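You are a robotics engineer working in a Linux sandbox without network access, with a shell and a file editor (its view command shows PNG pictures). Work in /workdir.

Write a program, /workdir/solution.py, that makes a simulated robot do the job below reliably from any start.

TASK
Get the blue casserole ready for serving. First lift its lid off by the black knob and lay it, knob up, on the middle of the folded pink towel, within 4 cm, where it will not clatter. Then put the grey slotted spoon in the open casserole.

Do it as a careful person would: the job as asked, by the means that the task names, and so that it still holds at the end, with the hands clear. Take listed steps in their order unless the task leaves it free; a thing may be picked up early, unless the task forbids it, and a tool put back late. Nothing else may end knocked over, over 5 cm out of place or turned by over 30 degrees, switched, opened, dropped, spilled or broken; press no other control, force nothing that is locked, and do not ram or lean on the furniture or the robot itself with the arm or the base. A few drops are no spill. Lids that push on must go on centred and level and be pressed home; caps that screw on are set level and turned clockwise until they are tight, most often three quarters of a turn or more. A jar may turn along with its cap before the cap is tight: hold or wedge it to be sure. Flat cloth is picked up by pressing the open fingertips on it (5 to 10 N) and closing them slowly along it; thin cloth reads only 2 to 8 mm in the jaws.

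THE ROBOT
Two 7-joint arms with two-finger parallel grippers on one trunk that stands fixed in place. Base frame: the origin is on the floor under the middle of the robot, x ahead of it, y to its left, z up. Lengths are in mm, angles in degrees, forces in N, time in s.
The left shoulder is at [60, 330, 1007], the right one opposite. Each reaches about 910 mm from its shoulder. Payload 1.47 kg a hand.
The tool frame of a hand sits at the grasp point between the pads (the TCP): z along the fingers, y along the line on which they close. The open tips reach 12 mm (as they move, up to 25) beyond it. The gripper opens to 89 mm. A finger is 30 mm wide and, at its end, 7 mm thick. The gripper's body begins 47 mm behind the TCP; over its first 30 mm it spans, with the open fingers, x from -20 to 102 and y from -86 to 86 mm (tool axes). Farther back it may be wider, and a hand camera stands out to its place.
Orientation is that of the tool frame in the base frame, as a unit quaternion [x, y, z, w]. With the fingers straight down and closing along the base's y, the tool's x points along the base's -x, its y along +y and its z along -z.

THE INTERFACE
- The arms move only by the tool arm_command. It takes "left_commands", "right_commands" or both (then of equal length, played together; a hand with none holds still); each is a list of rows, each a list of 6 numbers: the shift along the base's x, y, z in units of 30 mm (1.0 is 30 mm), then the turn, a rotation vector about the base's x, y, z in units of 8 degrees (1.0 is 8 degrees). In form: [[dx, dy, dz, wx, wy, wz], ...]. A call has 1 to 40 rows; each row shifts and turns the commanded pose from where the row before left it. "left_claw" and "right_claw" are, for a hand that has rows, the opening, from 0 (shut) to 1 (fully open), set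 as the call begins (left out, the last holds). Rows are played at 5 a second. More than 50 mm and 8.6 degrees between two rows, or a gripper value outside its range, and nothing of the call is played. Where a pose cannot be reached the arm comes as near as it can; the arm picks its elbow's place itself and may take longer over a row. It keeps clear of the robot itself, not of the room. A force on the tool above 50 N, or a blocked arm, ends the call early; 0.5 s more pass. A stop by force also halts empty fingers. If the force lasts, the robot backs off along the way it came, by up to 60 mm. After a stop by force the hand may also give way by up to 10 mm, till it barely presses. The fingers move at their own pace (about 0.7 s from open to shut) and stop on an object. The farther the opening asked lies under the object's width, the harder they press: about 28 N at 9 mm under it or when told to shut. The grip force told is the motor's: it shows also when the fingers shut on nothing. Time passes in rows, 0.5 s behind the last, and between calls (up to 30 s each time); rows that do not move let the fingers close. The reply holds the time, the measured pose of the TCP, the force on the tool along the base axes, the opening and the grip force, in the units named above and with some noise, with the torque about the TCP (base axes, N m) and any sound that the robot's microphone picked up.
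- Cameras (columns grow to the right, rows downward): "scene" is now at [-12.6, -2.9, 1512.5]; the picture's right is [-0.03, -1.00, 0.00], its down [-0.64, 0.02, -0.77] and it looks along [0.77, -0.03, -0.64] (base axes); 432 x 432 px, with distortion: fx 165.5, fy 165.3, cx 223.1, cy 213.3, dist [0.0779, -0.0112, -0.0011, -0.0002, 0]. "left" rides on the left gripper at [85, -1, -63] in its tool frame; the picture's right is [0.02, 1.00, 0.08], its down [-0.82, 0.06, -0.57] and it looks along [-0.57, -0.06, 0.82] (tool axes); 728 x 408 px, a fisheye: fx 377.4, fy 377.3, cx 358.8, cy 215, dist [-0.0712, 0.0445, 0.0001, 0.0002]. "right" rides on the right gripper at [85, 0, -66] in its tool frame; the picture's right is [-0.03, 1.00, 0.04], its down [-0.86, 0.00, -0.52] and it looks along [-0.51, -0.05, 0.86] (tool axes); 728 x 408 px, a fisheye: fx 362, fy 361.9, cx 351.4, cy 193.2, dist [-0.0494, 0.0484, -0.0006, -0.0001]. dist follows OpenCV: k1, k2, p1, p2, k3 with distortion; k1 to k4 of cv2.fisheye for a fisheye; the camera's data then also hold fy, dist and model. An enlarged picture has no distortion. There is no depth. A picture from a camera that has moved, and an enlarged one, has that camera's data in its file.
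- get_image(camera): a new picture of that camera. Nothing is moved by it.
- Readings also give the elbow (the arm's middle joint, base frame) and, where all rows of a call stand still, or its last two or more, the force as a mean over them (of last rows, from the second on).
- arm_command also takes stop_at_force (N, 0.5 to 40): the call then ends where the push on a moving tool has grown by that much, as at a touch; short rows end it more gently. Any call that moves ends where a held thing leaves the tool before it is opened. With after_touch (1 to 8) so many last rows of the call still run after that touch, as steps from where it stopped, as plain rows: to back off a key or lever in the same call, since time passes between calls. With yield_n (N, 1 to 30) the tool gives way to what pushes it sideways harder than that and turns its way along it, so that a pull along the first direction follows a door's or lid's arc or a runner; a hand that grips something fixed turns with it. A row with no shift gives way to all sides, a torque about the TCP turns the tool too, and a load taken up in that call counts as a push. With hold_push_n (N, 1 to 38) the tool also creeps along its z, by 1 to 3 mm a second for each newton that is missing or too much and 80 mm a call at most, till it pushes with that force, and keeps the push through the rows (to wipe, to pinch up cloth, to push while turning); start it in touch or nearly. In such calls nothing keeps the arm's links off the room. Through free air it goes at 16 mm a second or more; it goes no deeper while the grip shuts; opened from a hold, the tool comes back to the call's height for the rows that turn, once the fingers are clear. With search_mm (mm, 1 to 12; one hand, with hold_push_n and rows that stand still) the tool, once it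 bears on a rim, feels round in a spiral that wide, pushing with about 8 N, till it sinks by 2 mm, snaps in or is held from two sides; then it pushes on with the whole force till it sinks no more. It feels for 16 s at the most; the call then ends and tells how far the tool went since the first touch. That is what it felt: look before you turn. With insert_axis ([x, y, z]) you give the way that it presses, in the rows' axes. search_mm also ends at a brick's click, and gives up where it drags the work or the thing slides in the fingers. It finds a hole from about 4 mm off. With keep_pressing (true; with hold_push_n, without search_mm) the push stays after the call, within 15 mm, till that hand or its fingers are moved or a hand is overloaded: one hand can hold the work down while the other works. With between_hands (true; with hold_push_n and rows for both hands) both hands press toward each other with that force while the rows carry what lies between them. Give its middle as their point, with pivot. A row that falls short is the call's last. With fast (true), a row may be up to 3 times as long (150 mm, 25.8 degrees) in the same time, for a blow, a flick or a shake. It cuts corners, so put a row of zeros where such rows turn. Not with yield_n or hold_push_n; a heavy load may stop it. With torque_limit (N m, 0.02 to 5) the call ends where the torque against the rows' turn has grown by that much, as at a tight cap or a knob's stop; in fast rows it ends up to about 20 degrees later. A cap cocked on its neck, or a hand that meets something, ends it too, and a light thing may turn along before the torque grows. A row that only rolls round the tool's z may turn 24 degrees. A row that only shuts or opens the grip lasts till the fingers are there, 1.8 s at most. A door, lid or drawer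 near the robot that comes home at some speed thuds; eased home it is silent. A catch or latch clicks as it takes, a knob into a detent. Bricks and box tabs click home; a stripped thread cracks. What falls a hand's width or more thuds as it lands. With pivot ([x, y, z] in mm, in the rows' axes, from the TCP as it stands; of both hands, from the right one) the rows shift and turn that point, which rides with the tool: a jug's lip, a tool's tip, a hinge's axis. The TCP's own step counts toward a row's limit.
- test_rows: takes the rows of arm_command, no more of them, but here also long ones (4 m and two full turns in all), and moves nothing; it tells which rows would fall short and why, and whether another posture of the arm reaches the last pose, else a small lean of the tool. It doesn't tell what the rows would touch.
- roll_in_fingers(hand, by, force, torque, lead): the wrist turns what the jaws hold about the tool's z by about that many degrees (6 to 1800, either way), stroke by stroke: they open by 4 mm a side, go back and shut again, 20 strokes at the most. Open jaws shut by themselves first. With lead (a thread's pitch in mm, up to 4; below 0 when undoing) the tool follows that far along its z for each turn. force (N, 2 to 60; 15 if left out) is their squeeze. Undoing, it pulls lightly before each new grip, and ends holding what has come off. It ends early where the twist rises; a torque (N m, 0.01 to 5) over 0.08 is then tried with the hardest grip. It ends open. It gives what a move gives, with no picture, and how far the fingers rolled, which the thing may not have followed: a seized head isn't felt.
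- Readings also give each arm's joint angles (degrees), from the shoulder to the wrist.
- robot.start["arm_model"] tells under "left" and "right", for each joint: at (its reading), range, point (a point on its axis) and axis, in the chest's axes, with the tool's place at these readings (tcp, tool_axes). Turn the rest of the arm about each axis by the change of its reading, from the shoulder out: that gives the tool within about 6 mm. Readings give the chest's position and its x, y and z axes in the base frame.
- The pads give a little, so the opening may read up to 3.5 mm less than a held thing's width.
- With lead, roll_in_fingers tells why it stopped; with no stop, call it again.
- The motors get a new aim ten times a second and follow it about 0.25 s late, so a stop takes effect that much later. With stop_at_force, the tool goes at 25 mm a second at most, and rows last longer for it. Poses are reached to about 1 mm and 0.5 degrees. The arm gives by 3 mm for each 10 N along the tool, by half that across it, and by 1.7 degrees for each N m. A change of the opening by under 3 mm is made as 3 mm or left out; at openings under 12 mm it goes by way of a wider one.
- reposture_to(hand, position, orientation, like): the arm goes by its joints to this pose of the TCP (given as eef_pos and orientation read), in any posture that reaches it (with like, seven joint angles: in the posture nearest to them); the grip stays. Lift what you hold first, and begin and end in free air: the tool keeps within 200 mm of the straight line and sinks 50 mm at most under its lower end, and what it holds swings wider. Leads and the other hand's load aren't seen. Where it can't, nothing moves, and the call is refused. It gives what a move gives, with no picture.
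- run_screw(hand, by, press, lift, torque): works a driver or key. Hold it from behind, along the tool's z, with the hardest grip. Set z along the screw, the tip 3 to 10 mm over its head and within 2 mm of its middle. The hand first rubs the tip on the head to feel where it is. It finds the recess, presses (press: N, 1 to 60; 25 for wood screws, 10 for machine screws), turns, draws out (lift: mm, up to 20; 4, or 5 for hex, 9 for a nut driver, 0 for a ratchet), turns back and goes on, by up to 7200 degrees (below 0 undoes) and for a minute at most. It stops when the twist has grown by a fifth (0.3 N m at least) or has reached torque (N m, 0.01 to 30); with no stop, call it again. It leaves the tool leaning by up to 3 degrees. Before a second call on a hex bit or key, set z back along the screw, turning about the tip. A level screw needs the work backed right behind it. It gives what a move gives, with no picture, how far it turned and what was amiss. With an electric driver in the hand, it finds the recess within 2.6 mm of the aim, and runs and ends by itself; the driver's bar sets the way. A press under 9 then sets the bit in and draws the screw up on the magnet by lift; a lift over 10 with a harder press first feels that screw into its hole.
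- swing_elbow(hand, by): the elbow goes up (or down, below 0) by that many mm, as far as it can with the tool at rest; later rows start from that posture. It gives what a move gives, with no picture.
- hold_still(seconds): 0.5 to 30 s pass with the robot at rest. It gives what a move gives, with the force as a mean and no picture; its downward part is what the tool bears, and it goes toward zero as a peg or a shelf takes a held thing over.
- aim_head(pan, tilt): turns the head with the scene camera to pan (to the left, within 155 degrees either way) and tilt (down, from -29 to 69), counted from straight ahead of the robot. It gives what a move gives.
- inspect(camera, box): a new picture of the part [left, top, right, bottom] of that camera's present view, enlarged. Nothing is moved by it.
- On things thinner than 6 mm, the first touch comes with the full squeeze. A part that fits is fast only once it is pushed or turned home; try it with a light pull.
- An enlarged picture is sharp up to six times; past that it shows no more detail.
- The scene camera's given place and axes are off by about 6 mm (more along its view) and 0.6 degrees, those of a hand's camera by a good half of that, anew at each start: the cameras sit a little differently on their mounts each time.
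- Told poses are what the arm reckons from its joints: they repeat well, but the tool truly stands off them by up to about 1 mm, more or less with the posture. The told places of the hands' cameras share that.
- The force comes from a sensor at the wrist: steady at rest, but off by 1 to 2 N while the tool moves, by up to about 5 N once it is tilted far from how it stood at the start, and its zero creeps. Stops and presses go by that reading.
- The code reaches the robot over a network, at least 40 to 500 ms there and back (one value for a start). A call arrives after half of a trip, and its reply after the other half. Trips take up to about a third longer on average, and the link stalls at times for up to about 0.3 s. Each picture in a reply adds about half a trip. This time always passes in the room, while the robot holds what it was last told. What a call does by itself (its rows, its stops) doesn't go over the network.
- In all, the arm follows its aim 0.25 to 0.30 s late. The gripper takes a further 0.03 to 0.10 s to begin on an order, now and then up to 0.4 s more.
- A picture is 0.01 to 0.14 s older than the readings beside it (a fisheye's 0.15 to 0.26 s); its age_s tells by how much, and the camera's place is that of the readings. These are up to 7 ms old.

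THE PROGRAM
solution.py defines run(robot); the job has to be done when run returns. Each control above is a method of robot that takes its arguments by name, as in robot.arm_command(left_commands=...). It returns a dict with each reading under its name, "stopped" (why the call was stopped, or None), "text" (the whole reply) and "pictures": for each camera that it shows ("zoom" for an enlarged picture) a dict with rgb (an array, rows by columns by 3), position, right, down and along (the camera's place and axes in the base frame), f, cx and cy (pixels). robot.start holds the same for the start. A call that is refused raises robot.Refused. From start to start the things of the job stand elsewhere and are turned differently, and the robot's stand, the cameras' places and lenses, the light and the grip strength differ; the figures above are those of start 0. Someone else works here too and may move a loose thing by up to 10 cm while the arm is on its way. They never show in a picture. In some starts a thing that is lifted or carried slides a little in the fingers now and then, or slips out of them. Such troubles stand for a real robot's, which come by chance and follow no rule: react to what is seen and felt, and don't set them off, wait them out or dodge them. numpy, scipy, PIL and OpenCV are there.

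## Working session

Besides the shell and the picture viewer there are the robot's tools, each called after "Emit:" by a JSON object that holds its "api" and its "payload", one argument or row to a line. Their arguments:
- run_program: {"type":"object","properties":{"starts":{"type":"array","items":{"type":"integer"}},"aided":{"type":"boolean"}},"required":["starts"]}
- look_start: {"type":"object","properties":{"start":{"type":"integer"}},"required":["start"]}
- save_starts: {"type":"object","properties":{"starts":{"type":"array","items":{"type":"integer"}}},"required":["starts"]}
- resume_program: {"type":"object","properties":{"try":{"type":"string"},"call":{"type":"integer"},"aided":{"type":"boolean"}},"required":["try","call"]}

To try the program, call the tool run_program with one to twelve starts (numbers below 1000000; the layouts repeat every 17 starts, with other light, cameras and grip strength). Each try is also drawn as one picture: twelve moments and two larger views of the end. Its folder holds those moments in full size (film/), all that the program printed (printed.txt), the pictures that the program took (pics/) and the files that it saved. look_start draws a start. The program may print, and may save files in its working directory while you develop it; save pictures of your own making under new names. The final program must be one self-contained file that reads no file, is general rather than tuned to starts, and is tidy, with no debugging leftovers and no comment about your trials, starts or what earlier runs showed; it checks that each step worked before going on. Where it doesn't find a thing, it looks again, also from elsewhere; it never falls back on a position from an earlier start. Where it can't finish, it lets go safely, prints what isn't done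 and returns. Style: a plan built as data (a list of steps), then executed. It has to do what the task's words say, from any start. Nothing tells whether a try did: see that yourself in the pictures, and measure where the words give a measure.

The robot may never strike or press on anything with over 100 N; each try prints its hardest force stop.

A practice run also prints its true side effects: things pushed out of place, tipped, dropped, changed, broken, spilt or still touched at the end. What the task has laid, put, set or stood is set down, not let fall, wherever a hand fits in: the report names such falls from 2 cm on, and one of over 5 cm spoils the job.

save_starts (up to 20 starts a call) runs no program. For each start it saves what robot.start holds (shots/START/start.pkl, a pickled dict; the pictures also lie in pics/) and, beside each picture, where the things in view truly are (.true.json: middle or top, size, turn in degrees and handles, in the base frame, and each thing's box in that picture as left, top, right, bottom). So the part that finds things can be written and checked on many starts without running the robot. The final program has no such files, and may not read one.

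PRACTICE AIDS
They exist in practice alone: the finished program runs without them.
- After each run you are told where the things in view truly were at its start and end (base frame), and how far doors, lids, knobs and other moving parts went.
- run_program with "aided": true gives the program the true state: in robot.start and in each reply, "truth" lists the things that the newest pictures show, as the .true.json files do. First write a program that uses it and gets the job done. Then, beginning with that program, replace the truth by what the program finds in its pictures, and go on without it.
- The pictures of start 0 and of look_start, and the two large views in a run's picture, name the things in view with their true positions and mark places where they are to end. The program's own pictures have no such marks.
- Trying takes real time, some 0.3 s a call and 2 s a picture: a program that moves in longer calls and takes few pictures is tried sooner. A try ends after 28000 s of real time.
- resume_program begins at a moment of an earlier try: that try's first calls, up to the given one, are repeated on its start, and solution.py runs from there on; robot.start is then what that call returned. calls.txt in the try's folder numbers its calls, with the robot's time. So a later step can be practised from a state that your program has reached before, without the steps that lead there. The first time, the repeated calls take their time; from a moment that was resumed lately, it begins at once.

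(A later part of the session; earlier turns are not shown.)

Emit:
{"api": "run_program", "payload": {
  "starts": [6,0],
  "aided": true
}}

```text
start 6: the program ran to its end; ended at 280 s after 191 calls; force stops 0; side effects: none; picture: runs/007_start6/film.png
truly, at the start (base frame, mm): casserole lid middle [762.0, -32.0, 999.0], turned 0.0 degrees; folded hand towel middle [723.0, -294.0, 891.0], turned -12.0 degrees; slotted spoon middle [759.0, 212.0, 876.0], turned 6.0 degrees; casserole middle [762.0, -32.0, 920.0], turned 0.0 degrees
truly, at the end (base frame, mm): casserole lid middle [726.0, -292.0, 950.0], turned -21.0 degrees; folded hand towel middle [723.0, -294.0, 891.0], turned -12.0 degrees; slotted spoon middle [774.0, -15.0, 987.0], turned -34.0 degrees; casserole middle [762.0, -32.0, 920.0], turned 0.0 degrees; spray bottle trigger middle [853.0, -531.0, 1090.0], turned to -0.0 degrees (shut 0.0, open 20.0); spray bottle middle [818.0, -542.0, 999.0], turned -163.0 degrees; donated book middle [877.0, 113.0, 1549.0], turned -91.0 degrees
truly, parts that move: pad coffee maker lid latch slides from 0 (shut) to 20 (open) mm: 0 at the start, 0 to 0 on the way, 0 at the end; pad coffee maker brew button slides from 0 (shut) to 3 (open) mm: -0 at the start, -0 to -0 on the way, -0 at the end; pad coffee maker lid turns from 0 (shut) to 100 (open) degrees: -0 at the start, -0 to -0 on the way, -0 at the end; warming plate switch slides from 0 (shut) to 20 (open) mm: 0 at the start, 0 to 0 on the way, 0 at the end; spray bottle trigger turns from 0 (shut) to 20 (open) degrees: -0 at the start, -0 to -0 on the way, -0 at the end; hand vacuum power button slides from 0 (shut) to 2 (open) mm: -0 at the start, -0 to -0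 on the way, -0 at the end
Setback while trying to put the spoon in the casserole: the spoon isn't under the hand
Setback while trying to put the spoon in the casserole: the spoon isn't under the hand
Setback while trying to put the spoon in the casserole: the fingers stand 0 mm apart instead of 24
Setback while trying to put the spoon in the casserole: the fingers stand 0 mm apart instead of 24
Not done: put the spoon in the casserole; see that the lid is still on the towel; take the hands clear

start 0: the program ran to its end; ended at 197 s after 108 calls; force stops 0; side effects: none; picture: runs/007_start0/film.png
truly, at the start (base frame, mm): casserole lid middle [631.0, -4.0, 986.0], turned -163.0 degrees; folded hand towel middle [667.0, -314.0, 885.0], turned 179.0 degrees; slotted spoon middle [616.0, 260.0, 870.0], turned -164.0 degrees; casserole middle [631.0, -4.0, 912.0], turned -163.0 degrees
truly, at the end (base frame, mm): casserole lid middle [665.0, -320.0, 942.0], turned 169.0 degrees; folded hand towel middle [667.0, -314.0, 885.0], turned 179.0 degrees; slotted spoon middle [644.0, 30.0, 935.0], turned -109.0 degrees; casserole middle [631.0, -4.0, 912.0], turned -163.0 degrees; pad coffee maker lid latch middle [555.0, 519.0, 1107.0], slid to 0.0 (shut 0.0, open 20.0); pad coffee maker brew button middle [561.0, 515.0, 1077.0], slid to -0.0 (shut 0.0, open 3.0); pad coffee maker lid middle [625.0, 569.0, 1116.0], turned to -0.0 degrees (shut 0.0, open 100.0); water tank middle [652.0, 443.0, 963.0], turned 179.0 degrees; spray bottle trigger middle [780.0, -471.0, 1084.0], turned to -0.0 degrees (shut 0.0, open 20.0); warming plate switch middle [579.0, 462.0, 888.0], slid to 0.0 (shut 0.0, open 20.0); pad coffee maker middle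 [658.0, 521.0, 984.0], turned -91.0 degrees; coffee pad middle [519.0, 457.0, 863.0], turned 179.0 degrees; coffee jug middle [599.0, 567.0, 940.0], turned -91.0 degrees; coffee pad middle [520.0, 535.0, 863.0], turned 179.0 degrees; spray bottle middle [773.0, -507.0, 994.0], turned -101.0 degrees; coffee pad middle [521.0, 613.0, 863.0], turned 179.0 degrees
truly, parts that move: pad coffee maker lid latch slides from 0 (shut) to 20 (open) mm: 0 at the start, 0 to 0 on the way, 0 at the end; pad coffee maker brew button slides from 0 (shut) to 3 (open) mm: -0 at the start, -0 to -0 on the way, -0 at the end; pad coffee maker lid turns from 0 (shut) to 100 (open) degrees: -0 at the start, -0 to -0 on the way, -0 at the end; warming plate switch slides from 0 (shut) to 20 (open) mm: 0 at the start, 0 to 0 on the way, 0 at the end; spray bottle trigger turns from 0 (shut) to 20 (open) degrees: -0 at the start, -0 to -0 on the way, -0 at the end; hand vacuum power button slides from 0 (shut) to 2 (open) mm: -0 at the start, -0 to -0 on the way, -0 at the end
Setback while trying to put the spoon in the casserole: the spoon has left the fingers
Setback while trying to put the spoon in the casserole: the spoon has left the fingers
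Done: the lid lies on the towel and the spoon is in the casserole.
```

View /workdir/runs/007_start6/film.png

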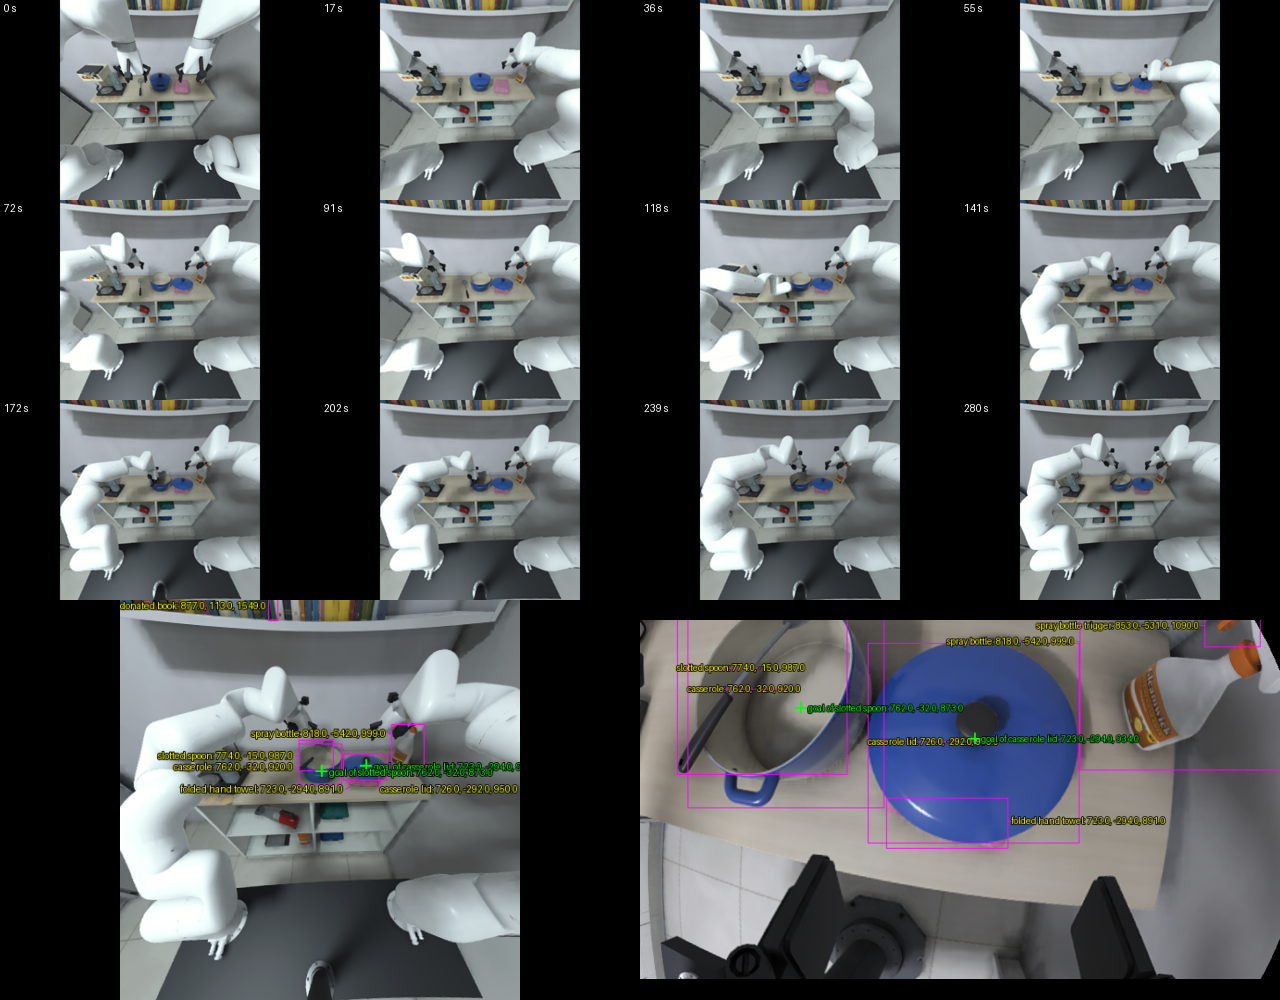

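```bash
cd /workdir/runs/007_start6; ls; cut -c1-230 log.txt | head -170
```

```text
calls.txt
film
film.png
log.txt
pics
printed.txt
solution.py
views.pkl
>> things_sighted
    1 get_image {'camera': 'scene'}
    2 get_image {'camera': 'left'}
    3 get_image {'camera': 'right'}
      . find_towel towel (716,-290,922) y171 (226,162)  cpu 0.1
  < things_sighted True cpu 0.3
      EST  pot (755,-32,866) R116.8 y0 knob (755,-32,1017) sl0 towel (716,-290,922) y171 (226,162) off (0,0,0)
      TRUE pot (762,-32) 864.0 R 122.5 y 0.0 knob (762,-32,1023) sl 0 towel (723,-294,891) y -12.0 spoon (656,201,873) 6.0 0 [864.0, 888.0]
>> arms_deployed
  < arms_deployed False cpu 0.0
      EST  pot (755,-32,866) R116.8 y0 knob (755,-32,1017) sl0 towel (716,-290,922) y171 (226,162) off (0,0,0)
      TRUE pot (762,-32) 864.0 R 122.5 y 0.0 knob (762,-32,1023) sl 0 towel (723,-294,891) y -12.0 spoon (656,201,873) 6.0 0 [864.0, 888.0]
>> deploy_arms
    4 t4.6 l n0  (528.7,362.6,1165.4) q (-4,-25,0,122,-0,50,0) el (-18,325,1294) F (0.3,-0.2,0.1) T (0.02,0.06,0.02) w 88.7  
    5 t8.1 r n0  (602.4,-97.5,1165.3) q (29,-2,-6,100,-0,49,-0) el (99,-314,1302) F (-0.2,0.0,-0.2) T (0.00,-0.03,-0.01) w 88.7  
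  < deploy_arms  cpu 0.0
      EST  pot (755,-32,866) R116.8 y0 knob (755,-32,1017) sl0 towel (716,-290,922) y171 (226,162) off (0,0,0)
      TRUE pot (762,-32) 864.0 R 122.5 y 0.0 knob (762,-32,1023) sl 0 towel (723,-294,891) y -12.0 spoon (656,201,873) 6.0 0 [864.0, 888.0]
>> arms_deployed
  < arms_deployed True cpu 0.0
      EST  pot (755,-32,866) R116.8 y0 knob (755,-32,1017) sl0 towel (716,-290,922) y171 (226,162) off (0,0,0)
      TRUE pot (762,-32) 864.0 R 122.5 y 0.0 knob (762,-32,1023) sl 0 towel (723,-294,891) y -12.0 spoon (656,201,873) 6.0 0 [864.0, 888.0]
>> lid_on_towel
>> locate_lid
    6 t10.7 r n9  (736.7,-81.8,1130.2) q (20,26,-0,69,2,52,-4) el (224,-271,1248) F (-0.3,0.0,-0.3) T (0.00,-0.06,-0.02) w 88.7  ["right joints allow a turn about the tool's z of: [190.0, -180.0]"]
    7 get_image {'camera': 'right'}
    8 t12.9 r n7  (705.4,-9.4,1130.9) q (27,26,0,70,-2,52,4) el (215,-252,1249) F (-0.3,0.1,0.0) T (-0.02,-0.03,-0.03) w 88.7  ["right joints allow a turn about the tool's z of: [180.0, -190.0]"]
    9 get_image {'camera': 'right'}
      . knob_fit (762.9,-32.0,1031.9)  cpu 0.0
      . find_knob (762.9,-32.0,1031.9)  cpu 0.1
  < locate_lid  cpu 0.2
      EST  pot (763,-32,873) R122.8 y0 knob (763,-32,1032) sl0 towel (716,-290,922) y171 (226,162) off (0,0,0)
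      TRUE pot (762,-32) 864.0 R 122.5 y 0.0 knob (762,-32,1023) sl 0 towel (723,-294,891) y -12.0 spoon (656,201,873) 6.0 0 [864.0, 888.0]
    10 t16.8 r n15  (680.2,-292.9,1138.5) q (12,4,-9,97,1,46,-1) el (132,-323,1296) F (-0.2,0.0,-0.2) T (0.00,-0.05,-0.01) w 88.7  ["right joints allow a turn about the tool's z of: [170.0, -170.0]"]
    11 get_image {'camera': 'right'}
      . find_towel towel (728,-291,929) y168 (221,162)  cpu 0.1
    12 inspect {'camera': 'scene', 'box': [191, 112, 350, 271]}
      . find_towel towel (710,-279,929) y166 (221,162)  cpu 0.0
  < lid_on_towel False cpu 0.4
      EST  pot (763,-32,873) R122.8 y0 knob (763,-32,1032) sl0 towel (728,-291,929) y168 (221,162) off (17,-12,0)
      TRUE pot (762,-32) 864.0 R 122.5 y 0.0 knob (762,-32,1023) sl 0 towel (723,-294,891) y -12.0 spoon (656,201,873) 6.0 0 [864.0, 888.0]
>> grip_knob
    13 t21.0 r n15  (758.2,-33.2,1088.5) q (23,34,0,65,-1,47,0) el (250,-250,1222) F (-0.2,0.0,-0.2) T (0.01,-0.04,-0.02) w 63.9  ["right joints allow a turn about the tool's z of: [190.0, -190.0]"]
    14 get_image {'camera': 'right'}
      . knob_fit (762.6,-32.0,1031.9)  cpu 0.0
    15 t22.3 r n2  (758.5,-34.3,1082.5) q (23,33,1,67,-0,45,0) el (248,-251,1224) F (-0.1,-0.3,0.0) T (0.03,-0.01,0.00) w 63.9  ["right joints allow a turn about the tool's z of: [190.0, -190.0]"]
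    16 t23.5 r n3  (758.4,-34.0,1082.5) q (23,33,0,67,-1,45,0) el (248,-251,1224) F (-0.1,0.1,-0.1) T (0.00,-0.02,-0.02) w 63.9  ["right joints allow a turn about the tool's z of: [190.0, -190.0]"]
    17 t26.0 r n9 8 (758.3,-33.9,1048.3) q (23,33,1,73,-1,39,0) el (248,-251,1224) F (-0.2,-0.1,-0.1) T (0.01,-0.03,-0.01) w 63.9  ["right joints allow a turn about the tool's z of: [190.0, -190.0]"]
    18 t29.4 r n14 4 (758.3,-33.9,1027.7) q (22,33,1,76,-1,36,0) el (249,-251,1223) F (0.4,0.1,0.7) T (0.04,-0.01,-0.03) w 63.9  ["right joints allow a turn about the tool's z of: [200.0, -200.0]"]
    19 t30.9 r n4  (757.9,-33.7,1043.5) q (22,33,1,73,-0,39,-0) el (249,-252,1223) F (-0.1,-0.1,-0.2) T (0.02,-0.02,-0.01) w 63.9  ["right joints allow a turn about the tool's z of: [190.0, -190.0]"]
    20 t32.9 r n5  (757.6,-33.5,1043.5) q (22,33,1,73,-0,39,-0) el (249,-252,1223) F (-0.4,-1.1,0.4) T (0.31,0.06,0.35) w 40.8  ["right joints allow a turn about the tool's z of: [190.0, -190.0]"]
  < grip_knob  cpu 0.1
      EST  pot (763,-32,873) R122.8 y0 knob (763,-32,1032) sl0 towel (728,-291,929) y168 (221,162) off (17,-12,0)
      TRUE pot (762,-32) 864.0 R 122.5 y 0.0 knob (762,-32,1023) sl 0 towel (723,-294,891) y -12.0 spoon (656,201,873) 6.0 0 [864.0, 888.0]
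>> lift_lid
    21 t35.8 r n7  (758.3,-34.1,1073.8) q (22,33,1,68,-0,45,-0) el (249,-252,1223) F (-0.2,-0.1,-12.2) T (0.01,-0.01,-0.01) w 40.8  ["right joints allow a turn about the tool's z of: [190.0, -190.0]"]
    22 t37.0 r n3  (758.2,-34.0,1074.2) q (22,33,1,68,-0,45,-0) el (249,-252,1223) F (-0.2,0.0,-12.0) T (0.00,-0.01,-0.02) w 40.8  ["right joints allow a turn about the tool's z of: [190.0, -190.0]"]
    23 t38.1 r n2  (758.1,-34.0,1073.7) q (22,33,1,69,-1,43,1) el (246,-252,1226) F (-0.2,0.1,-11.8) T (-0.01,0.00,-0.02) w 40.8  ["right joints allow a turn about the tool's z of: [190.0, -190.0]"]
  < lift_lid  cpu 0.0
      EST  pot (763,-32,873) R122.8 y0 knob (763,-32,1062) sl1 towel (728,-291,929) y168 (221,162) off (17,-12,0)
      TRUE pot (762,-32) 864.0 R 122.5 y 0.0 knob (762,-33,1053) sl 1 towel (723,-294,891) y -12.0 spoon (656,201,873) 6.0 0 [864.0, 888.0]
>> carry_lid
>> recheck_pot_and_towel
    24 inspect {'camera': 'scene', 'box': [165, 121, 316, 272]}
      . find_open_pot (783.9,-33.2,873.1)  cpu 0.0
      . find_towel towel (729,-294,929) y168 (221,162)  cpu 0.0
  < recheck_pot_and_towel True cpu 0.1
      EST  pot (784,-33,873) R122.8 y0 knob (763,-32,1062) sl1 towel (728,-291,929) y168 (221,162) off (17,-12,0)
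      TRUE pot (762,-32) 864.0 R 122.5 y 0.0 knob (762,-33,1053) sl 1 towel (723,-294,891) y -12.0 spoon (656,201,873) 6.0 0 [864.0, 888.0]
    25 t42.6 r n18  (722.0,-291.6,1074.5) q (9,12,-7,99,2,34,-2) el (171,-318,1283) F (-0.1,-0.1,-11.8) T (0.00,0.02,0.01) w 40.8  ["right joints allow a turn about the tool's z of: [210.0, -180.0]"]
>> recheck_pot_and_towel
    26 inspect {'camera': 'scene', 'box': [166, 120, 315, 270]}
      . find_open_pot (780.1,-33.2,873.1)  cpu 0.0
      . find_towel towel (731,-293,929) y-14 (221,162)  cpu 0.0
  < recheck_pot_and_towel False cpu 0.1
      EST  pot (784,-33,873) R122.8 y0 knob (727,-291,1062) sl0 towel (728,-291,929) y168 (221,162) off (17,-12,0)
      TRUE pot (762,-32) 864.0 R 122.5 y 0.0 knob (726,-292,1054) sl 1 towel (723,-294,891) y -12.0 spoon (656,201,873) 6.0 0 [864.0, 888.0]
  < carry_lid  cpu 0.3
      EST  pot (784,-33,873) R122.8 y0 knob (727,-291,1062) sl0 towel (728,-291,929) y168 (221,162) off (17,-12,0)
      TRUE pot (762,-32) 864.0 R 122.5 y 0.0 knob (726,-292,1054) sl 1 towel (723,-294,891) y -12.0 spoon (656,201,873) 6.0 0 [864.0, 888.0]
>> lay_lid
    27 t46.1 r n13 6 (722.6,-292.2,1010.4) q (9,15,-6,106,3,25,-3) el (185,-316,1277) F (-0.1,0.0,-11.6) T (0.00,0.03,-0.01) w 40.8  ["right joints allow a turn about the tool's z of: [210.0, -210.0]"]
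    28 t49.3 r n18 5 (722.7,-291.9,994.2) q (9,16,-6,107,4,22,-2) el (189,-315,1275) F (0.6,-0.2,-8.0) T (0.06,-0.07,0.04) w 40.8 stopped in row 13 (right hand): the force on the tool changed by as much as was asked; the commanded
    29 t50.6 r n3  (722.6,-291.9,994.2) q (9,16,-6,107,4,22,-2) el (190,-315,1275) F (-0.1,0.0,-8.7) T (-0.10,0.00,0.01) w 40.8  ["right joints allow a turn about the tool's z of: [210.0, -210.0]"]
    30 t51.6 r n2  (722.9,-291.9,994.2) q (9,16,-6,107,4,22,-2) el (190,-315,1274) F (-1.9,0.6,-5.1) T (-0.26,0.06,-0.14) w 40.8  ["right joints allow a turn about the tool's z of: [210.0, -210.0]"]
    31 t52.8 r n3  (722.8,-292.0,994.2) q (9,16,-6,107,4,22,-2) el (190,-315,1275) F (-0.9,0.5,-3.8) T (-0.27,0.01,-0.12) w 40.8  ["right joints allow a turn about the tool's z of: [210.0, -210.0]"]
    32 t53.9 r n2  (722.8,-292.0,994.2) q (9,16,-6,108,4,21,-2) el (190,-315,1275) F (-2.1,0.5,1.0) T (-0.33,0.04,-0.21) w 40.8  ["right joints allow a turn about the tool's z of: [210.0, -210.0]"]
    33 t55.1 r n3  (722.7,-292.0,994.1) q (9,16,-6,108,4,21,-3) el (190,-316,1275) F (-0.7,-0.8,2.7) T (0.43,-0.01,0.29) w 40.8  ["right joints allow a turn about the tool's z of: [210.0, -210.0]"]
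    34 t58.8 r n5  (721.5,-292.0,990.8) q (9,16,-6,108,4,21,-3) el (190,-316,1275) F (-0.1,-0.2,-0.1) T (0.01,-0.01,0.00) w 70.0  ["right joints allow a turn about the tool's z of: [210.0, -210.0]"]
    35 t61.2 r n9  (722.9,-291.9,1089.9) q (9,12,-6,97,2,36,-1) el (170,-319,1283) F (-0.2,-0.3,-0.2) T (0.03,-0.03,0.02) w 70.0  ["right joints allow a turn about the tool's z of: [180.0, -180.0]"]
  < lay_lid  cpu 0.0
      EST  pot (784,-33,873) R122.8 y0 knob (728,-292,982) sl1 towel (728,-291,929) y168 (221,162) off (17,-12,0)
      TRUE pot (762,-32) 864.0 R 122.5 y 0.0 knob (726,-292,974) sl 0 towel (723,-294,891) y -12.0 spoon (656,201,873) 6.0 0 [864.0, 888.0]
>> lid_on_towel
>> locate_lid
    36 t63.1 r n6  (693.5,-333.1,1138.0) q (6,6,-7,94,4,46,-6) el (145,-328,1292) F (-0.2,-0.3,-0.2) T (0.03,-0.03,0.01) w 88.7  ["right joints allow a turn about the tool's z of: [180.0, -170.0]"]
    37 get_image {'camera': 'right'}
    38 t65.3 r n7  (689.7,-254.1,1137.6) q (11,6,-4,94,-3,46,5) el (144,-317,1292) F (-0.4,-0.2,-0.1) T (0.01,-0.05,0.00) w 88.7  ["right joints allow a turn about the tool's z of: [170.0, -180.0]"]
    39 get_image {'camera': 'right'}
      . knob_fit (727.1,-292.9,975.6)  cpu 0.0
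      . find_knob (727.1,-292.9,975.6)  cpu 0.1
  < locate_lid  cpu 0.2
      EST  pot (784,-33,873) R122.8 y0 knob (727,-293,976) sl2 towel (728,-291,929) y168 (221,162) off (17,-12,0)
      TRUE pot (762,-32) 864.0 R 122.5 y 0.0 knob (726,-292,974) sl 0 towel (723,-294,891) y -12.0 spoon (656,201,873) 6.0 0 [864.0, 888.0]
>> recheck_pot_and_towel
    40 inspect {'camera': 'scene', 'box': [166, 120, 315, 270]}
      . find_open_pot (777.6,-33.2,873.1)  cpu 0.0
      . find_towel towel (731,-289,929) y170 (221,162)  cpu 0.0
  < recheck_pot_and_towel False cpu 0.1
      EST  pot (784,-33,873) R122.8 y0 knob (727,-293,976) sl2 towel (728,-291,929) y168 (221,162) off (17,-12,0)
      TRUE pot (762,-32) 864.0 R 122.5 y 0.0 knob (726,-292,974) sl 0 towel (723,-294,891) y -12.0 spoon (656,201,873) 6.0 0 [864.0, 888.0]
  < lid_on_towel True cpu 0.3
      EST  pot (784,-33,873) R122.8 y0 knob (727,-293,976) sl2 towel (728,-291,929) y168 (221,162) off (17,-12,0)
      TRUE pot (762,-32) 864.0 R 122.5 y 0.0 knob (726,-292,974) sl 0 towel (723,-294,891) y -12.0 spoon (656,201,873) 6.0 0 [864.0, 888.0]
>> spoon_in_pot
>> locate_spoon
    41 get_image {'camera': 'left'}
    42 get_image {'camera': 'right'}
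    43 inspect {'camera': 'scene', 'box': [118, 109, 311, 301]}
      . find_spoon spoon (656.5,207.1,882.1) (5.6,0.0,0.0) s1.00 score 0.67 cpu 0.1
      . find_spoon None  cpu 0.1
      . find_spoon spoon (666.9,195.8,882.1) (6.1,0.0,0.0) s1.00 score 0.65 cpu 0.1
    44 t69.0 r n8  (598.2,-292.8,1173.3) q (10,-12,-5,108,-2,50,2) el (53,-336,1305) F (-0.1,-0.2,-0.2) T (0.02,-0.02,0.00) w 88.7  ["right joints allow a turn about the tool's z of: [180.0, -180.0]"]
    45 t72.2 l n13  (694.3,181.0,1138.1) q (4,10,11,90,-6,47,8) el (161,313,1286) F (0.5,-0.1,0.2) T (0.01,0.07,0.00) w 88.7  ["left joints allow a turn about the tool's z of: [190.0, -170.0]"]
    46 get_image {'camera': 'left'}
    47 t74.4 l n7  (706.8,261.5,1138.6) q (-2,10,8,90,2,47,-5) el (161,326,1287) F (0.6,-0.5,0.2) T (0.07,0.08,0.03) w 88.7  ["left joints allow a turn about the tool's z of: [170.0, -180.0]"]
    48 get_image {'camera': 'left'}
      . find_spoon spoon (661.9,205.5,880.1) (5.6,0.0,0.0) s1.00 score 0.87 cpu 0.2
      . best_spoon spoon (661.9,205.5,880.1) (5.6,0.0,0.0) s1.00 score 0.87 cpu 0.2
  < locate_spoon  cpu 0.7
      EST  pot (784,-33,873) R122.8 y0 knob (727,-293,976) sl2 towel (728,-291,929) y168 (221,162) spoon (662,205,880) (6,0,0) s1.00 off (17,-12,0)
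      TRUE pot (762,-32) 864.0 R 122.5 y 0.0 knob (726,-292,974) sl 0 towel (723,-294,891) y -12.0 spoon (656,201,873) 6.0 0 [864.0, 888.0]
>> recheck_pot_and_towel
    49 inspect {'camera': 'scene', 'box': [166, 120, 315, 270]}
      . find_open_pot (778.9,-33.2,873.1)  cpu 0.0
      . find_towel towel (730,-289,929) y-9 (221,162)  cpu 0.0
  < recheck_pot_and_towel False cpu 0.1
      EST  pot (784,-33,873) R122.8 y0 knob (727,-293,976) sl2 towel (728,-291,929) y168 (221,162) spoon (662,205,880) (6,0,0) s1.00 off (17,-12,0)
      TRUE pot (762,-32) 864.0 R 122.5 y 0.0 knob (726,-292,974) sl 0 towel (723,-294,891) y -12.0 spoon (656,201,873) 6.0 0 [864.0, 888.0]
    50 inspect {'camera': 'scene', 'box': [74, 118, 252, 295]}
  < spoon_in_pot False cpu 0.9
      EST  pot (784,-33,873) R122.8 y0 knob (727,-293,976) sl2 towel (728,-291,929) y168 (221,162) spoon (662,205,880) (6,0,0) s1.00 off (17,-12,0)
      TRUE pot (762,-32) 864.0 R 122.5 y 0.0 knob (726,-292,974) sl 0 towel (723,-294,891) y -12.0 spoon (656,201,873) 6.0 0 [864.0, 888.0]
>> grip_spoon
      . plan_carry carry hold (-7,0,20) (0,-45,180) rest False end (665,35,1005) yaw -30  cpu 0.0
    51 t78.3 l n12  (655.2,204.6,944.7) q (8,11,2,121,-71,12,81) el (165,314,1285) F (0.9,-0.2,0.3) T (0.02,0.13,0.03) w 46.1  ["left joints allow a turn about the tool's z of: [260.0, -90.0]"]
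    52 get_image {'camera': 'left'}
      EST  pot (784,-33,873) R122.8 y0 knob (727,-293,976) sl2 towel (728,-291,929) y168 (221,162) spoon (662,205,880) (6,0,0) s1.00 off (17,-12,0)
      TRUE pot (762,-32) 864.0 R 122.5 y 0.0 knob (726,-292,974) sl 0 towel (723,-294,891) y -12.0 spoon (618,141,873) 8.0 16 [856.0, 897.0]
## Setback while trying to put the spoon in the casserole: the spoon isn't under the hand
>> let_go
    53 t80.4 l n5  (655.0,204.6,944.6) q (8,11,2,122,-71,12,81) el (165,314,1285) F (0.8,-0.2,0.3) T (0.02,0.11,0.02) w 70.7  ["left joints allow a turn about the tool's z of: [260.0, -90.0]"]
    54 t83.4 l n12  (654.4,203.9,1094.3) q (6,-1,8,116,-32,26,44) el (104,318,1301) F (0.9,-0.3,0.1) T (0.03,0.09,0.02) w 70.7  ["left joints allow a turn about the tool's z of: [220.0, -130.0]"]
  < let_go  cpu 0.0
      EST  pot (784,-33,873) R122.8 y0 knob (727,-293,976) sl2 towel (728,-291,929) y168 (221,162) spoon (662,205,880) (6,0,0) s1.00 off (17,-12,0)
      TRUE pot (762,-32) 864.0 R 122.5 y 0.0 knob (726,-292,974) sl 0 towel (723,-294,891) y -12.0 spoon (612,118,873) 13.0 0 [864.0, 888.0]
>> spoon_in_pot
>> locate_spoon
    55 t85.3 l n6  (698.4,180.8,1136.9) q (5,11,10,89,-6,47,7) el (165,312,1285) F (0.7,0.1,0.2) T (0.00,0.10,-0.01) w 88.7  ["left joints allow a turn about the tool's z of: [190.0, -170.0]"]
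    56 get_image {'camera': 'left'}
    57 t87.5 l n7  (713.2,259.2,1138.7) q (-2,12,8,88,1,48,-4) el (170,326,1284) F (0.5,-0.3,0.2) T (0.05,0.08,0.02) w 88.7  ["left joints allow a turn about the tool's z of: [180.0, -180.0]"]
    58 get_image {'camera': 'left'}
      . find_spoon None  cpu 0.2
      . find_spoon None  cpu 0.5
      . best_spoon None  cpu 0.8
    59 t90.5 l n7  (644.7,331.0,1138.0) q (-4,-3,4,106,-4,44,7) el (95,328,1303) F (0.7,-0.2,0.3) T (0.03,0.10,0.02) w 88.7  ["left joints allow a turn about the tool's z of: [180.0, -170.0]"]
    60 get_image {'camera': 'left'}
    61 t92.8 l n7  (640.0,410.9,1138.2) q (-8,-3,-1,106,3,44,-6) el (96,336,1302) F (0.7,-0.3,0.0) T (0.04,0.07,0.03) w 88.7  ["left joints allow a turn about the tool's z of: [170.0, -180.0]"]
    62 get_image {'camera': 'left'}
      . find_spoon None  cpu 0.2
```

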